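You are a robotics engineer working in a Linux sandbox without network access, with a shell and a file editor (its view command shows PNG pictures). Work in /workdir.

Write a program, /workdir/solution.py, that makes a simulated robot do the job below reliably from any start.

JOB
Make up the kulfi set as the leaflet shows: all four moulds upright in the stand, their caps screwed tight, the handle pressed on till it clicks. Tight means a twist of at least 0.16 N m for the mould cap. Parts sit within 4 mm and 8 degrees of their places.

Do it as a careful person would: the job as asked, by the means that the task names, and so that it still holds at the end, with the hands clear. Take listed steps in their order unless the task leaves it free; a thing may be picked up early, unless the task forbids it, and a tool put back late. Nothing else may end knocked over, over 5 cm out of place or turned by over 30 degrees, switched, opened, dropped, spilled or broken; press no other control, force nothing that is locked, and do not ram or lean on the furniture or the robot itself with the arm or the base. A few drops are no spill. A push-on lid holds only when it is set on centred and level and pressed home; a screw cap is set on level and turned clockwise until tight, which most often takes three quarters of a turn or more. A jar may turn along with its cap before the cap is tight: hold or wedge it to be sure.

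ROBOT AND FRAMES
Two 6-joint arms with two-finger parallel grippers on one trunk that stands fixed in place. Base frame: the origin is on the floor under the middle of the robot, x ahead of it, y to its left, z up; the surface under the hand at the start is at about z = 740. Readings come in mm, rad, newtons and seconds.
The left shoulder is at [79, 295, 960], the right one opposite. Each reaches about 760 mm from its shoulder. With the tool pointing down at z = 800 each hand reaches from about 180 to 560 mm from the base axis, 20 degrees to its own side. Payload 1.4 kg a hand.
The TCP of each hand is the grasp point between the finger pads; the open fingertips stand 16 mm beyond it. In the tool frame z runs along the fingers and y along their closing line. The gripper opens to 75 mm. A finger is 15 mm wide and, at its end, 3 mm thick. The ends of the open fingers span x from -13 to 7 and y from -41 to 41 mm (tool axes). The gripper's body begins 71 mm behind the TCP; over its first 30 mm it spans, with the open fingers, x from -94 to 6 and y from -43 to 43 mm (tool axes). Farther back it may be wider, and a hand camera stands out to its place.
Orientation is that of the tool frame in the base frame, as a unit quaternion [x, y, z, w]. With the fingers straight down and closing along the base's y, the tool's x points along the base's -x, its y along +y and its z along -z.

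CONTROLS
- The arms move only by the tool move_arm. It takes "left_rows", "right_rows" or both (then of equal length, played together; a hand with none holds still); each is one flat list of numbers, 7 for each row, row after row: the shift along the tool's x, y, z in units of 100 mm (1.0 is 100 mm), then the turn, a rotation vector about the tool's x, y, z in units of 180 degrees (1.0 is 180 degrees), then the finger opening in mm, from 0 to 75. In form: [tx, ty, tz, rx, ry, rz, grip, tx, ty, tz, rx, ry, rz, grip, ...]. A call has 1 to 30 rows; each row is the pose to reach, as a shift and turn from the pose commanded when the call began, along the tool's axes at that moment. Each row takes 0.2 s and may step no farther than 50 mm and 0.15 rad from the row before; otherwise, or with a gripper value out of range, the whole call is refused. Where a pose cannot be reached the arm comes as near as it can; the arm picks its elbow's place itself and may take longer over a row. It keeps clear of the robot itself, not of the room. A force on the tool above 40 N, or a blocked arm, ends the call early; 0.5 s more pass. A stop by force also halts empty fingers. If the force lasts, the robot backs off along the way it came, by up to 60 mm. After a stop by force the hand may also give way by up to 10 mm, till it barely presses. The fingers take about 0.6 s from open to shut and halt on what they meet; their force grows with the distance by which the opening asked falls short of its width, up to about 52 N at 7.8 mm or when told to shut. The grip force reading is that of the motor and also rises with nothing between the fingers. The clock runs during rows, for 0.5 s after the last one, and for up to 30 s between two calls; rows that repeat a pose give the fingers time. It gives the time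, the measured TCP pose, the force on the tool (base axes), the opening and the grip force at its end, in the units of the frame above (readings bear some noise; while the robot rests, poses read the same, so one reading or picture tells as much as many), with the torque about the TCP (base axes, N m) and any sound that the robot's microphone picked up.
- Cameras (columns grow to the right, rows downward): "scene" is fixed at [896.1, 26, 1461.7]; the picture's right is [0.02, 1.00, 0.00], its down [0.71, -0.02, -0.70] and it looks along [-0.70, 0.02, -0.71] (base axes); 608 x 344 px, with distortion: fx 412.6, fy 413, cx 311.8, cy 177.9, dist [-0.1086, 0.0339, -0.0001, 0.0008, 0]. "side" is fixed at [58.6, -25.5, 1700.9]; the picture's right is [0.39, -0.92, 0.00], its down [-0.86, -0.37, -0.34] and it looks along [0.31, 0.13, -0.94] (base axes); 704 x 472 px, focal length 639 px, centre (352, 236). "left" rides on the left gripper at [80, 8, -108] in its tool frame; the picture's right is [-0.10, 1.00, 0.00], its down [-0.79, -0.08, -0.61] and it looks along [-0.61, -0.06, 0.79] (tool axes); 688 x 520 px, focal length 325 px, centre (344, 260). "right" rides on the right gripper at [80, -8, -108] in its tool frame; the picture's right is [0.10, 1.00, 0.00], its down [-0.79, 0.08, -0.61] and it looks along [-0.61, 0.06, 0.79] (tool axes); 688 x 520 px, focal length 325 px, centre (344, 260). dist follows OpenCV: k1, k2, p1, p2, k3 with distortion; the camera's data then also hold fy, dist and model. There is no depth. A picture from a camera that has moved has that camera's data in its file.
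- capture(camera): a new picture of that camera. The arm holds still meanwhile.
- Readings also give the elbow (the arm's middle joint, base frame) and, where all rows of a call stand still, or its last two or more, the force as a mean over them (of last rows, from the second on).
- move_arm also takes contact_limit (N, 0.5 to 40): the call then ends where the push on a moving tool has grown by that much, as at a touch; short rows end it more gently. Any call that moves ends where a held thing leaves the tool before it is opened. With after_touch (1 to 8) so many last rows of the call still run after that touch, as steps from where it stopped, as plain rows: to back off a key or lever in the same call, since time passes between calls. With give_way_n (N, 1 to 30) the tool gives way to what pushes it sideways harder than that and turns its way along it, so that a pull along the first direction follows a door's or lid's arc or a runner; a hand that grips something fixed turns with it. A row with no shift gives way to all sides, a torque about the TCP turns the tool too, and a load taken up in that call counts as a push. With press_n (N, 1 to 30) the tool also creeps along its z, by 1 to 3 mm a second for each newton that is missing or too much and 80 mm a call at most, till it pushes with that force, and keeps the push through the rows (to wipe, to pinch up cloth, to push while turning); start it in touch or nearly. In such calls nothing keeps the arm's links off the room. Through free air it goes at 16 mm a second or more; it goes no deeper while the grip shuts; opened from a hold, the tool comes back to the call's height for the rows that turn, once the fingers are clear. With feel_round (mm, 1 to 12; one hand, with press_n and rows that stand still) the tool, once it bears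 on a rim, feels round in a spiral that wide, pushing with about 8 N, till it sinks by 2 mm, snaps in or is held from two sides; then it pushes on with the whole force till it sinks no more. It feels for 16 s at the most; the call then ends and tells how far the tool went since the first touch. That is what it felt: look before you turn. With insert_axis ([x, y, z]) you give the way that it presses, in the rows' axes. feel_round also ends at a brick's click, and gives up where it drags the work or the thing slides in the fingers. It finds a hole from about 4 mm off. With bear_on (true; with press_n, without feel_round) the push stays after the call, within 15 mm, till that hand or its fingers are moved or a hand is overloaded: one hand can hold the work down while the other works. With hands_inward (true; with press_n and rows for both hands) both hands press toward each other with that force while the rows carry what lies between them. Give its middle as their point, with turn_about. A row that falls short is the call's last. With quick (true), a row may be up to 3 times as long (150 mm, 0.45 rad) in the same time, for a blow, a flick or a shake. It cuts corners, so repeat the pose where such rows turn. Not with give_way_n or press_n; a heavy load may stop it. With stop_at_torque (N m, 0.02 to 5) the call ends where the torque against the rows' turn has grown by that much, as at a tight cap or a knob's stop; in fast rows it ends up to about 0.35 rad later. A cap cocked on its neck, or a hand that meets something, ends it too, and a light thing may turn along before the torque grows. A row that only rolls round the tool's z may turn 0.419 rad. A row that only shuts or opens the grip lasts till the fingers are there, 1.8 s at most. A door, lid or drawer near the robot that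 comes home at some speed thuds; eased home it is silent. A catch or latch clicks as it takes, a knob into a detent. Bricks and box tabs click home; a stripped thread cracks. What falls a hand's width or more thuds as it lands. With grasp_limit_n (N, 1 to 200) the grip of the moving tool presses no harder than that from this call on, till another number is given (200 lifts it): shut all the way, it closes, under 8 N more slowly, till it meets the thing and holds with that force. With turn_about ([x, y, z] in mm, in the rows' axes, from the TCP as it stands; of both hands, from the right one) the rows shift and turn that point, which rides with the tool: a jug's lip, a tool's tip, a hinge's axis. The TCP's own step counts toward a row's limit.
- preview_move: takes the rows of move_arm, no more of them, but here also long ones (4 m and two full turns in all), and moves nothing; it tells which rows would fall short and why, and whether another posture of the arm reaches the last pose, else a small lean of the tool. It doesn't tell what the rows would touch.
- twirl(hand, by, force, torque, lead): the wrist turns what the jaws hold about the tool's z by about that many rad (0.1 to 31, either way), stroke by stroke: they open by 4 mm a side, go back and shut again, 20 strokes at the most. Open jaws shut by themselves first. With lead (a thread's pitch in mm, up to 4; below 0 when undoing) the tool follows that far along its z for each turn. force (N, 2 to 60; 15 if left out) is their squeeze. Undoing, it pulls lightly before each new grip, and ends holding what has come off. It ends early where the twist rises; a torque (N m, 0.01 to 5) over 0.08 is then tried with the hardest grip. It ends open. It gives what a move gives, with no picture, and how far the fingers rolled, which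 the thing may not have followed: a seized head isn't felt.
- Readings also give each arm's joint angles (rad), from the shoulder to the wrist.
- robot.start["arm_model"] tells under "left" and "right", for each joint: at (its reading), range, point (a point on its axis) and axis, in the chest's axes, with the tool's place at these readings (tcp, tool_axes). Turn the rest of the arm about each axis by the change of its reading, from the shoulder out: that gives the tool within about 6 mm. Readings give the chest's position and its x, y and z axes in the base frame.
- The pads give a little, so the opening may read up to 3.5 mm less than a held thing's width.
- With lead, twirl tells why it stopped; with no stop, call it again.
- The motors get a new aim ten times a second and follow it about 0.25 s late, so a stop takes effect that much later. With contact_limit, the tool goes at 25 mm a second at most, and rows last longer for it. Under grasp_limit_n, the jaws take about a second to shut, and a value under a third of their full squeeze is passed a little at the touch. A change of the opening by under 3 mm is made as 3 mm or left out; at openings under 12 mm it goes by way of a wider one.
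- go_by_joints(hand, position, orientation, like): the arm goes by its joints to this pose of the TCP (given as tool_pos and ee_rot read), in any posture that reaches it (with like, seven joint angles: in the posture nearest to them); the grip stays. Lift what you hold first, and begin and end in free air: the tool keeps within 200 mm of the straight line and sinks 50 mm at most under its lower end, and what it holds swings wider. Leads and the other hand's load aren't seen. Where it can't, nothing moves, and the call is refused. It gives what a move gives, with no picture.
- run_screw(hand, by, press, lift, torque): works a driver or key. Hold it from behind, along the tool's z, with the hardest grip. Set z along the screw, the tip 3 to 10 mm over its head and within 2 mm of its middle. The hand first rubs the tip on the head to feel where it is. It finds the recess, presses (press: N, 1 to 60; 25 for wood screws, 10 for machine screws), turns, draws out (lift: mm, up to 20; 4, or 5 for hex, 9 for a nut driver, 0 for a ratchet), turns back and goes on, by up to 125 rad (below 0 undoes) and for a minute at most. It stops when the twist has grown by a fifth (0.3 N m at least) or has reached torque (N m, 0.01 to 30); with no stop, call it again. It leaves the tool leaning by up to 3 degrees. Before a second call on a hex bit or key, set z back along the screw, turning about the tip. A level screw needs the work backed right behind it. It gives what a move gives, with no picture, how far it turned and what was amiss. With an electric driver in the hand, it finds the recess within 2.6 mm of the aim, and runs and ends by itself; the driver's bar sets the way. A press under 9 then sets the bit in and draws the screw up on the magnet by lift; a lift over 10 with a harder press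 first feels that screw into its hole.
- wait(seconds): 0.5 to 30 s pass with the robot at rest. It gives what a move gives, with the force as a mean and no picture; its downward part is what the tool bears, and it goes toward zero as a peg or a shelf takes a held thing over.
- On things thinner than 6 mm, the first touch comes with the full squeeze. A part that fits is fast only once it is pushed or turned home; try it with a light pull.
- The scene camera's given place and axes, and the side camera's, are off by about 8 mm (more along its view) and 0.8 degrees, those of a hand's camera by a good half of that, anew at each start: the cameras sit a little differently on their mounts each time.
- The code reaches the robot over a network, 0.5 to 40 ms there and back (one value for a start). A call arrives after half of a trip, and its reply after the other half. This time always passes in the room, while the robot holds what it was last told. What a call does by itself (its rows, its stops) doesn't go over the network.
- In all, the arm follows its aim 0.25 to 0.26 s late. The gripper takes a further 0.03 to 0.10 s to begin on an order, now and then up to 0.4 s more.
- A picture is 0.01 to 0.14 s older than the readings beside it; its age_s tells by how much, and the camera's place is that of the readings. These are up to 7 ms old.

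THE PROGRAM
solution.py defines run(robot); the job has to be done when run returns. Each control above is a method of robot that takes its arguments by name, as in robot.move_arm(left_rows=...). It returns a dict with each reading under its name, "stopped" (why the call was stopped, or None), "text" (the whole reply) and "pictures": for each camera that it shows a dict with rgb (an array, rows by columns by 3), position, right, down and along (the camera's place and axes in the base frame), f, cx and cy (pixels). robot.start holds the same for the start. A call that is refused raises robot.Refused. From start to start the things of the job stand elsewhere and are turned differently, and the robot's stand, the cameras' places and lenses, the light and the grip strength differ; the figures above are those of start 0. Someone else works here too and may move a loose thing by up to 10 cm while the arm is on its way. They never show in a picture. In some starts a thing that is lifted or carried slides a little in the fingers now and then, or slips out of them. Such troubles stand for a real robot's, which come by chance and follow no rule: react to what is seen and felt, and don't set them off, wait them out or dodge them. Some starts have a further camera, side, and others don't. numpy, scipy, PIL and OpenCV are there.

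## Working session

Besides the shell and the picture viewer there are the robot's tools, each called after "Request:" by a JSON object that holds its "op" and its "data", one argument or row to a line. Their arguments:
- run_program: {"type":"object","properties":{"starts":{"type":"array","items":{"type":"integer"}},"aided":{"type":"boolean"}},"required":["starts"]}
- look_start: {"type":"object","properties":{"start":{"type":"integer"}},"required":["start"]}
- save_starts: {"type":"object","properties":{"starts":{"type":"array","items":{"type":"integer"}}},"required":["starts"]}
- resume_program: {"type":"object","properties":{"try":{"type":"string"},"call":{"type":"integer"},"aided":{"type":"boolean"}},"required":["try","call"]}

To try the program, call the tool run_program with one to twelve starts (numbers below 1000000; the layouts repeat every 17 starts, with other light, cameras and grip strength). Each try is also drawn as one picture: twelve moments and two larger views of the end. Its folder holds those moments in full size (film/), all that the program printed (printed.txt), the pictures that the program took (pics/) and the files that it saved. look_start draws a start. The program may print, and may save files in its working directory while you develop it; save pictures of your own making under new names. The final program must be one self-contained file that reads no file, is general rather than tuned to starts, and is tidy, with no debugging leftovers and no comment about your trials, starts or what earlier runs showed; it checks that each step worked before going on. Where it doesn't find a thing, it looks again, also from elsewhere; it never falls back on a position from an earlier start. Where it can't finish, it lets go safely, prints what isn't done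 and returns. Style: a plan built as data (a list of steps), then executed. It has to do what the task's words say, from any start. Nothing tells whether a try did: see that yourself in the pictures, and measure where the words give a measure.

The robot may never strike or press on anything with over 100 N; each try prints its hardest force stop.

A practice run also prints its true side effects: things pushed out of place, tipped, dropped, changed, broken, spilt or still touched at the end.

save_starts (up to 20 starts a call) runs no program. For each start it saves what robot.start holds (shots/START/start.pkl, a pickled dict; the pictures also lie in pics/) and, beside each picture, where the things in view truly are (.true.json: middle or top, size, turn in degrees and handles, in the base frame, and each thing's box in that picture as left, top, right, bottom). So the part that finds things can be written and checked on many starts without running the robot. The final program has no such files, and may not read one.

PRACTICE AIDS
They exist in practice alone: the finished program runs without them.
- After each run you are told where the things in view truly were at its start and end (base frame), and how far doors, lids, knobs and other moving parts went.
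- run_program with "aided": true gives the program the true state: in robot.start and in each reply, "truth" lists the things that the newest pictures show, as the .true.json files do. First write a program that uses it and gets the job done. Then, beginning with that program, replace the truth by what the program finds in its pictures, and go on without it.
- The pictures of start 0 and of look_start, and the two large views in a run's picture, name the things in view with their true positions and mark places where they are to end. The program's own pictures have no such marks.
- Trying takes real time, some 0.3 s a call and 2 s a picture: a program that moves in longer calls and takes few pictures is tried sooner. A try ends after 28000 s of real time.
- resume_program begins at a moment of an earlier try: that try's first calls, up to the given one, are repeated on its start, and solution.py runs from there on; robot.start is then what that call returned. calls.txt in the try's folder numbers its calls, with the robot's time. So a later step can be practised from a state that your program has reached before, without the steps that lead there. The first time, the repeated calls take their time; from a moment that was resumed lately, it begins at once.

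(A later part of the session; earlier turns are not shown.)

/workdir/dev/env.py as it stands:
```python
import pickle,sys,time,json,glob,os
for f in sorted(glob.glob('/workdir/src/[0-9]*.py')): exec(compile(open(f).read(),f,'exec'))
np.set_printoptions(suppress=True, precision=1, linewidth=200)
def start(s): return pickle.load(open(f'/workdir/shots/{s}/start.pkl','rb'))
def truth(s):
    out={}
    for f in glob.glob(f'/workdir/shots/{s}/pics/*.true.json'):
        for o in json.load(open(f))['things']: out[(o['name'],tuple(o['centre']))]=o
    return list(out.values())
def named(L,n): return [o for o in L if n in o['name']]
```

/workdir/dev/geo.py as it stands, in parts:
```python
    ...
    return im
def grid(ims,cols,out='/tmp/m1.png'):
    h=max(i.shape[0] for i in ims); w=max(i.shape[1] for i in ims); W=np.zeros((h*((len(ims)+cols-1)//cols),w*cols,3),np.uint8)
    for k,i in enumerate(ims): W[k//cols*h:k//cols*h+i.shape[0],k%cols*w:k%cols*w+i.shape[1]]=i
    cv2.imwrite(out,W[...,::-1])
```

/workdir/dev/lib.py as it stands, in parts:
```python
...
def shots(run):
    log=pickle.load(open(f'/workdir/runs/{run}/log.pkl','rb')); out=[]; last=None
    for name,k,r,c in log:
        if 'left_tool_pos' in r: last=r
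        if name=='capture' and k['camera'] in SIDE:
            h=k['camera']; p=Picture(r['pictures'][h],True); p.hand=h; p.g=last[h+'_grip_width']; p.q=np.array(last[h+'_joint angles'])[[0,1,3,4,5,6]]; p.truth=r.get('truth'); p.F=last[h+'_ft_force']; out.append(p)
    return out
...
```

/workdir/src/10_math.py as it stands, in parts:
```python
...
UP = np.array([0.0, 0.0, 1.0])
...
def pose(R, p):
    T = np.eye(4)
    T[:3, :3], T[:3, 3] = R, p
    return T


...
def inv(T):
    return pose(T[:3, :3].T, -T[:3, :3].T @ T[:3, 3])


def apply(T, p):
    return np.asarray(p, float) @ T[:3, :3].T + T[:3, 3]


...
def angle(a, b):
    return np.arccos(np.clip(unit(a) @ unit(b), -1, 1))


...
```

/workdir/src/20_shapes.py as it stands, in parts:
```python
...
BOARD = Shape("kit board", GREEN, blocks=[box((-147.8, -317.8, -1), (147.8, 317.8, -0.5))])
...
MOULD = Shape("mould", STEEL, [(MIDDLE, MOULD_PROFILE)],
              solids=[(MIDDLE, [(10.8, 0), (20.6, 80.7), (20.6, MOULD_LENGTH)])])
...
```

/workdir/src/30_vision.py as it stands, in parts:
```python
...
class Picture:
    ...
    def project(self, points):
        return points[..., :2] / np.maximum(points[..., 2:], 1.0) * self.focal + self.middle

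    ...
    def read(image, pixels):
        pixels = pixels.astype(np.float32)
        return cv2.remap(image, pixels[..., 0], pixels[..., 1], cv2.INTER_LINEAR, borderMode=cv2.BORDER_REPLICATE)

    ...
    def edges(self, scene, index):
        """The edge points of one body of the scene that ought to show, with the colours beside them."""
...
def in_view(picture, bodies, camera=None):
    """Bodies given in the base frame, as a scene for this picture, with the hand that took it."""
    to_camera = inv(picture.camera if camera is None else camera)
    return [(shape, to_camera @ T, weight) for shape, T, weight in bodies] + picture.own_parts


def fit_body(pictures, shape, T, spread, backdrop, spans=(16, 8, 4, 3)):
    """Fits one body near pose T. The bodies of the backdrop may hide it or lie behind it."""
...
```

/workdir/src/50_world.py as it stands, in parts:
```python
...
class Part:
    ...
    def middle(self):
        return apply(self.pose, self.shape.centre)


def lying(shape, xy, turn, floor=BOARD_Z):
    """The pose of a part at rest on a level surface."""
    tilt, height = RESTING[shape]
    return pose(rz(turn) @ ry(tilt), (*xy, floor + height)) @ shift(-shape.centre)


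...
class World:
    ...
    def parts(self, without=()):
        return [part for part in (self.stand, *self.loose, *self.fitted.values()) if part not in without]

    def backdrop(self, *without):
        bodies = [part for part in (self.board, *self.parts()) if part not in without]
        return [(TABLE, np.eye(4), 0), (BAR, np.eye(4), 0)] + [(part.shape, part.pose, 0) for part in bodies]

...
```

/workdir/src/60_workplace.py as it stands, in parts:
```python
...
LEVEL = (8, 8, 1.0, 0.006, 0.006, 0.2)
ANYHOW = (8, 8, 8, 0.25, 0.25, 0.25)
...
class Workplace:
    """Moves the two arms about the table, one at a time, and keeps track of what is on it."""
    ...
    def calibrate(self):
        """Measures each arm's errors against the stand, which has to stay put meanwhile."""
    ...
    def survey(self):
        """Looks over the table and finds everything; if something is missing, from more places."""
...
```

Request:
{"op": "run_program", "data": {
  "starts": [0,1],
  "aided": true
}}

```text
start 0: the program ran to its end; ended at 128 s after 57 calls; force stops 0; side effects: none; picture: runs/016_start0/film.png
truly, at the start (base frame, mm): kulfi mould middle [298.0, 245.0, 768.0], turned -90.0 degrees; kulfi mould middle [298.0, 320.0, 768.0], turned -90.0 degrees; kulfi mould middle [433.0, 245.0, 768.0], turned -90.0 degrees; kulfi mould middle [433.0, 320.0, 768.0], turned -90.0 degrees; mould cap middle [282.0, 121.0, 760.0], turned 65.0 degrees; mould cap middle [363.0, -234.0, 760.0], turned -110.0 degrees; mould cap middle [456.0, -157.0, 760.0], turned 74.0 degrees; mould cap middle [289.0, -102.0, 760.0], turned 138.0 degrees; stand handle middle [266.0, -197.0, 763.0], turned -87.0 degrees; green kit board middle [365.0, 55.0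, 750.0], turned -90.0 degrees; kulfi stand middle [415.0, 55.0, 779.0], turned -90.0 degrees; kulfi set leaflet middle [640.0, 60.0, 873.0], turned -94.0 degrees
truly, at the end (base frame, mm): kulfi mould middle [298.0, 245.0, 768.0], turned -90.0 degrees; kulfi mould middle [298.0, 320.0, 768.0], turned -90.0 degrees; kulfi mould middle [433.0, 245.0, 768.0], turned -90.0 degrees; kulfi mould middle [433.0, 320.0, 768.0], turned -90.0 degrees; mould cap middle [282.0, 121.0, 760.0], turned 65.0 degrees; mould cap middle [363.0, -234.0, 760.0], turned -110.0 degrees; mould cap middle [456.0, -157.0, 760.0], turned 74.0 degrees; mould cap middle [289.0, -102.0, 760.0], turned 138.0 degrees; stand handle middle [266.0, -197.0, 763.0], turned -87.0 degrees; kulfi stand middle [415.0, 55.0, 779.0], turned -90.0 degrees; green kit board middle [365.0, 55.0, 750.0], turned -90.0 degrees; kulfi set leaflet middle [640.0, 60.0, 873.0], turned -94.0 degrees
.8]
  sighting left 20 [-0.4 -0.1 -0.9] [-0.  -0.2 -0.1] sd [0.9 1.  0.7] doubt [1.  1.1 0.9]
  sighting left 22 [-0.4  0.1  0.1] [-0.1 -0.1 -0.2] sd [1.3 1.2 0.6] doubt [1.  0.9 0.8]
  sighting right 26 [ -4.6  -9.4 -17.3] [ 4.7 -1.3  2.5] sd [1.5 1.4 0.6] doubt [17.6 12.8 16.5]
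  sighting right 28 [ 0.3 -2.4 -2.1] [-0.1 -0.3 -0.2] sd [1.3 1.2 0.6] doubt [5.1 4.6 3.1]
  sighting right 30 [-3.  -0.8  2.8] [-0.3  0.7  0.8] sd [0.8 0.6 0.4] doubt [3.3 3.1 3.7]
  sighting right 32 [-0.4 -0.8  1.2] [ 0.  -0.2 -0.2] sd [0.7 0.7 0.2] doubt [2.  2.2 1. ]
  sighting right 34 [ 0.7 -0.   0.9] [-0.1  0.   0.1] sd [0.6 0.7 0.3] doubt [1.4 1.4 0.9]
  sighting right 36 [ 0.2 -0.3 -1.4] [-0.   0.2 -0. ] sd [0.7 0.9 0.7] doubt [1.1 1.1 0.9]
  sighting right 38 [ 0.4  0.2 -0. ] [ 0.1 -0.1  0. ] sd [0.7 0.7 0.3] doubt [1.  1.  0.8]
  sighting right 40 [ 0.5 -0.1  0.3] [ 0.2  0.1 -0.2] sd [0.7 0.9 0.7] doubt [0.9 0.9 0.8]
  sighting right 42 [-0.5  0.4 -0.4] [0.  0.1 0. ] sd [1.1 1.1 0.5] doubt [0.9 0.9 0.8]
time 96.6482744216919 86.25347661972046
left [ -1.5 -14.2  -2.1] [ 0.8 -1.  -0.3  0.1  0.5  0.5  2.9  3.  -1.1] [ 1.3 -0.2  1.3] [0.2 0.5 0.1 0.6 0.4] [  74.6    9.1 -108.1]
right [  6.5 -15.1  -1.4] [ 0.  -0.5  0.1  0.1  0.5 -0.1  4.4 -0.6  2.7] [2.1 0.3 2.5] [0.  0.2 0.1 0.4 0.5] [  74.8   -9.6 -102.5]
time 118.01004981994629 104.17123699188232
kit board [351.3  45.5 751.2] tilt 0.0 dir -57 | true [365.0, 55.0, 750.0] tilt 0 off [-13.7  -9.5   1.2]
stand [401.5  46.1 779.5] tilt 0.1 dir 102 | true [415.0, 55.0, 779.0] tilt 0 off [-13.5  -8.9   0.5]
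cap [ 350.6 -244.8  759.9] tilt 0.0 dir 96 | true [363.0, -234.0, 760.0] tilt 0 off [-12.4 -10.8  -0.1]
cap [ 276.6 -112.9  759.6] tilt 0.0 dir 106 | true [289.0, -102.0, 760.0] tilt 0 off [-12.4 -10.9  -0.4]
cap [ 444.6 -165.4  760. ] tilt 0.0 dir -141 | true [456.0, -157.0, 760.0] tilt 0 off [-11.4  -8.4  -0. ]
cap [268.  110.7 760.2] tilt 0.0 dir 113 | true [282.0, 121.0, 760.0] tilt 0 off [-14.  -10.3   0.2]
handle [ 253.4 -207.9  763.2] tilt 87.3 dir 93 | true [266.0, -197.0, 763.0] tilt 87 off [-12.6 -10.9   0.2]
mould [280.1 311.7 767.5] tilt 78.7 dir 1 | true [298.0, 320.0, 768.0] tilt 83 off [-17.9  -8.3  -0.5]
mould [419.6 312.4 764.6] tilt 82.9 dir 0 | true [433.0, 320.0, 768.0] tilt 83 off [-13.4  -7.6  -3.4]
mould [418.5 236.  767.6] tilt 83.0 dir 0 | true [433.0, 245.0, 768.0] tilt 83 off [-14.5  -9.   -0.4]
mould [283.8 235.4 765.9] tilt 85.3 dir 0 | true [298.0, 245.0, 768.0] tilt 83 off [-14.2  -9.6  -2.1]

start 1: the program ran to its end; ended at 134 s after 60 calls; force stops 0; side effects: none; picture: runs/016_start1/film.png
truly, at the start (base frame, mm): kulfi mould middle [398.0, 295.0, 768.0], turned -90.0 degrees; kulfi mould middle [398.0, 370.0, 768.0], turned -90.0 degrees; kulfi mould middle [533.0, 295.0, 768.0], turned -90.0 degrees; kulfi mould middle [533.0, 370.0, 768.0], turned -90.0 degrees; mould cap middle [519.0, -224.0, 757.0], turned -10.0 degrees; mould cap middle [525.0, -47.0, 760.0], turned 1.0 degrees; mould cap middle [433.0, -224.0, 757.0], turned 142.0 degrees; mould cap middle [389.0, -133.0, 760.0], turned -158.0 degrees; stand handle middle [362.0, 175.0, 763.0], turned 5.0 degrees; green kit board middle [465.0, 105.0, 750.0], turned -90.0 degrees; kulfi stand middle [515.0, 105.0, 779.0], turned -90.0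 degrees
truly, at the end (base frame, mm): kulfi mould middle [398.0, 295.0, 768.0], turned -90.0 degrees; kulfi mould middle [398.0, 370.0, 768.0], turned -90.0 degrees; kulfi mould middle [533.0, 295.0, 768.0], turned -90.0 degrees; kulfi mould middle [533.0, 370.0, 768.0], turned -90.0 degrees; mould cap middle [519.0, -224.0, 757.0], turned -10.0 degrees; mould cap middle [525.0, -47.0, 760.0], turned 1.0 degrees; mould cap middle [433.0, -224.0, 757.0], turned 142.0 degrees; mould cap middle [389.0, -133.0, 760.0], turned -158.0 degrees; stand handle middle [362.0, 175.0, 763.0], turned 5.0 degrees; kulfi stand middle [515.0, 105.0, 779.0], turned -90.0 degrees; green kit board middle [465.0, 105.0, 750.0], turned -90.0 degrees; kulfi set leaflet middle [759.0, 94.0, 873.0], turned -98.0 degrees
1  0.1] sd [1.3 1.3 0.6] doubt [1.1 1.  0.8]
  sighting left 22 [ 0.4 -0.7 -0.1] [ 0.  -0.1  0.2] sd [1.3 1.3 0.6] doubt [1.  1.  0.8]
  sighting left 24 [ 1.4 -0.3  0.1] [0.  0.1 0.1] sd [0.6 0.7 0.4] doubt [0.9 0.9 0.8]
  sighting right 28 [15.  -5.4  5. ] [-2.4 -3.4  4.9] sd [1.2 1.3 1.1] doubt [17.3 14.5 15.8]
  sighting right 30 [ 4.2  1.3 -3.6] [ 1.3  0.5 -0.2] sd [0.8 0.8 0.4] doubt [6.5 6.  3.8]
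  sighting right 32 [-0.2  4.3 -4.3] [-0.2 -0.  -1.4] sd [1.  0.7 0.6] doubt [2.2 2.4 3.2]
  sighting right 34 [-1.8 -0.4  0.8] [ 0.1  0.1 -0.6] sd [0.8 0.6 0.5] doubt [1.3 1.4 1.2]
  sighting right 36 [-0.1  4.1  1.5] [0.1 0.1 0.1] sd [0.8 1.1 0.8] doubt [1.3 1.3 1.2]
  sighting right 39 [-1.   2.3  0.2] [-0.2  0.1  0.4] sd [0.8 1.  0.7] doubt [1.1 1.  1.1]
  sighting right 41 [-0.4  0.1 -1.7] [-0.1  0.1  0.1] sd [0.9 1.  0.7] doubt [0.9 1.  0.9]
  sighting right 43 [-0.6 -1.5  1.1] [-0.1  0.   0.1] sd [0.7 0.8 0.4] doubt [1.  1.  0.9]
  sighting right 45 [ 0.9  0.2 -0.1] [ 0.  -0.  -0.1] sd [0.6 0.6 0.5] doubt [0.8 0.9 0.9]
time 101.82749128341675 93.40810465812683
left [24.7 10.5 -0.3] [ 0.5  0.1 -0.4  0.2 -0.1 -0.4  4.  -0.7  1.9] [2.1 0.1 2.8] [ 0.   0.3 -0.1  0.6  0.5] [  79.4    6.4 -109.9]
right [-10.   -0.6   7.4] [-0.8 -0.5 -0.8 -0.4  0.3  0.8 -3.9 -2.9  4.6] [2.8 0.1 2.8] [0.2 0.3 0.2 0.4 0.5] [  82.1   -8.3 -115.2]
time 122.04110956192017 110.22445225715637
kit board [473.3 109.2 751.2] tilt 0.0 dir 34 | true [465.0, 105.0, 750.0] tilt 0 off [8.3 4.2 1.2]
stand [523.6 108.  779. ] tilt 0.1 dir 131 | true [515.0, 105.0, 779.0] tilt 0 off [8.6 3.  0. ]
cap [ 393.9 -130.1  759.2] tilt 0.0 dir -76 | true [389.0, -133.0, 760.0] tilt 0 off [ 4.9  2.9 -0.8]
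cap [ 441.6 -220.9  747.8] tilt 0.0 dir -103 | true [433.0, -224.0, 757.0] tilt 24 off [ 8.6  3.1 -9.2]
cap [ 525.9 -222.   753.4] tilt 19.8 dir -87 | true [519.0, -224.0, 757.0] tilt 24 off [ 6.9  2.  -3.6]
cap [531.3 -44.2 759.9] tilt 0.0 dir 152 | true [525.0, -47.0, 760.0] tilt 0 off [ 6.3  2.8 -0.1]
handle [371.  179.9 763.3] tilt 87.2 dir 109 | true [362.0, 175.0, 763.0] tilt 87 off [9.  4.9 0.3]
mould [409.7 374.9 768.2] tilt 83.0 dir -0 | true [398.0, 370.0, 768.0] tilt 83 off [11.7  4.9  0.2]
mould [408.8 299.4 767.7] tilt 83.0 dir -0 | true [398.0, 295.0, 768.0] tilt 83 off [10.8  4.4 -0.3]
mould [547.  373.7 768.2] tilt 83.0 dir -1 | true [533.0, 370.0, 768.0] tilt 83 off [14.   3.7  0.2]
mould [546.2 298.  768. ] tilt 83.0 dir -1 | true [533.0, 295.0, 768.0] tilt 83 off [13.2  3.  -0. ]
```

```bash
cd /workdir; cat > dev/replay.py <<'E'
# offline replay of a logged run: Replay(run,start) acts as the robot, returning the logged replies in order
exec(open('/workdir/dev/env.py').read()); exec(open('/workdir/dev/d_common.py').read())
class Replay:
    class Refused(Exception): pass
    def __init__(s,run,start_): s.L=pickle.load(open(f'/workdir/runs/{run}/log.pkl','rb')); s.i=0; s.start=start_
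    def __getattr__(s,name):
        def f(**k):
            n,kk,r=s.L[s.i]; assert n==name,(s.i,n,name); s.i+=1; return r
        return f
def overlay(p,bodies,out=None,zoom=1):
    im=cv2.resize(p.rgb,None,fx=zoom,fy=zoom,interpolation=cv2.INTER_CUBIC); scene=in_view(p,bodies)
    for i,(sh,T,wt) in enumerate(scene):
        if wt:
            for u in p.edges(scene,i)['pixels']: cv2.circle(im,tuple(int(round(v)) for v in (u+.5)*zoom-.5),0 if zoom<2 else 1,(255,255,0),-1)
    if out: cv2.imwrite(out,im[...,::-1])
    return im
def crop(p,bodies,point,half=70,zoom=3):
    u=p.project(apply(inv(p.camera),point)); im=np.pad(overlay(p,bodies,zoom=zoom),((400*zoom,)*2,(400*zoom,)*2,(0,0))); x,y=((np.clip(u,-300,p.size+300)+400)*zoom).astype(int)
    return im[y-half*zoom:y+half*zoom,x-half*zoom:x+half*zoom]
def sheet(ims,cols,out='/tmp/m1.png'):
    ims=list(ims)+[ims[0]*0]*(-len(ims)%cols); cv2.imwrite(out,np.vstack([np.hstack(ims[i:i+cols]) for i in range(0,len(ims),cols)])[...,::-1])
E
cat > /tmp/t.py <<'E'
exec(open('/workdir/dev/replay.py').read())
r=Replay('016_start0',start(0)); w=Workplace(r); w.calibrate()
PICS=[]; old=w.find_loose
w.find_loose=lambda p:(PICS.extend(p),old(p))[1]
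w.survey(); W=w.world
bodies=[(p.shape,p.pose,1) for p in W.parts()]+[(BOARD,W.board.pose,1)]
sheet([overlay(p,bodies) for p in PICS],2)
for part in W.loose:
    if part.shape is MOULD:
        T=lying(MOULD,part.middle()[:2],0)
        for ps in [PICS[:3]]+[[p] for p in PICS[:3]]:
            f=fit_body(ps,MOULD,T,LEVEL,W.backdrop(part)); g=fit_body(ps,MOULD,T,ANYHOW,W.backdrop(part))
            print(len(ps),apply(f.pose,MOULD.centre),round(f.share,2),round(f.found),'|',apply(g.pose,MOULD.centre),round(np.degrees(angle(g.pose[:3,2],UP)),1),round(g.share,2),round(g.found))
E
python3 /tmp/t.py
```

```text
3 [281.  311.8 768.4] 0.84 67 | [280.  311.7 767.8] 78.1 0.89 80
1 [282.8 311.6 768.3] 0.85 6 | [282.7 311.3 769. ] 81.9 0.83 6
1 [281.  311.8 768.4] 0.87 66 | [280.1 311.7 767.7] 78.7 0.9 78
1 [280.1 311.7 768.3] 0.0 0 | [280.1 311.7 768.3] 83.0 0.0 0
3 [418.7 311.2 767.6] 0.71 134 | [419.6 312.4 764.6] 82.9 0.83 151
1 [416.8 310.5 768.3] 0.69 53 | [421.1 312.1 766.1] 89.6 0.77 57
1 [416.9 313.4 768.3] 0.9 49 | [417.4 313.2 767.5] 86.1 0.9 49
1 [418.5 311.3 768.4] 0.93 52 | [417.8 311.2 770.1] 84.6 0.93 53
3 [418.6 236.  767.7] 0.79 170 | [418.8 236.1 767.2] 84.0 0.82 176
1 [417.6 235.8 768.3] 0.76 52 | [417.8 235.8 768.4] 84.9 0.78 51
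1 [417.8 238.3 768.2] 0.91 57 | [418.5 237.9 767.1] 85.6 0.93 59
1 [418.9 236.3 768.6] 0.89 75 | [418.5 236.5 769.6] 85.4 0.87 74
3 [283.7 236.5 768.3] 0.68 97 | [283.8 235.6 766.3] 86.3 0.78 118
1 [283.5 234.8 768.3] 0.77 42 | [283.2 234.8 768.4] 85.7 0.75 41
1 [282.  236.7 768.3] 0.87 60 | [281.9 236.6 767.8] 83.7 0.88 63
1 [283.7 235.6 768.3] 0.87 19 | [283.6 235.4 768.2] 80.5 0.87 19
```

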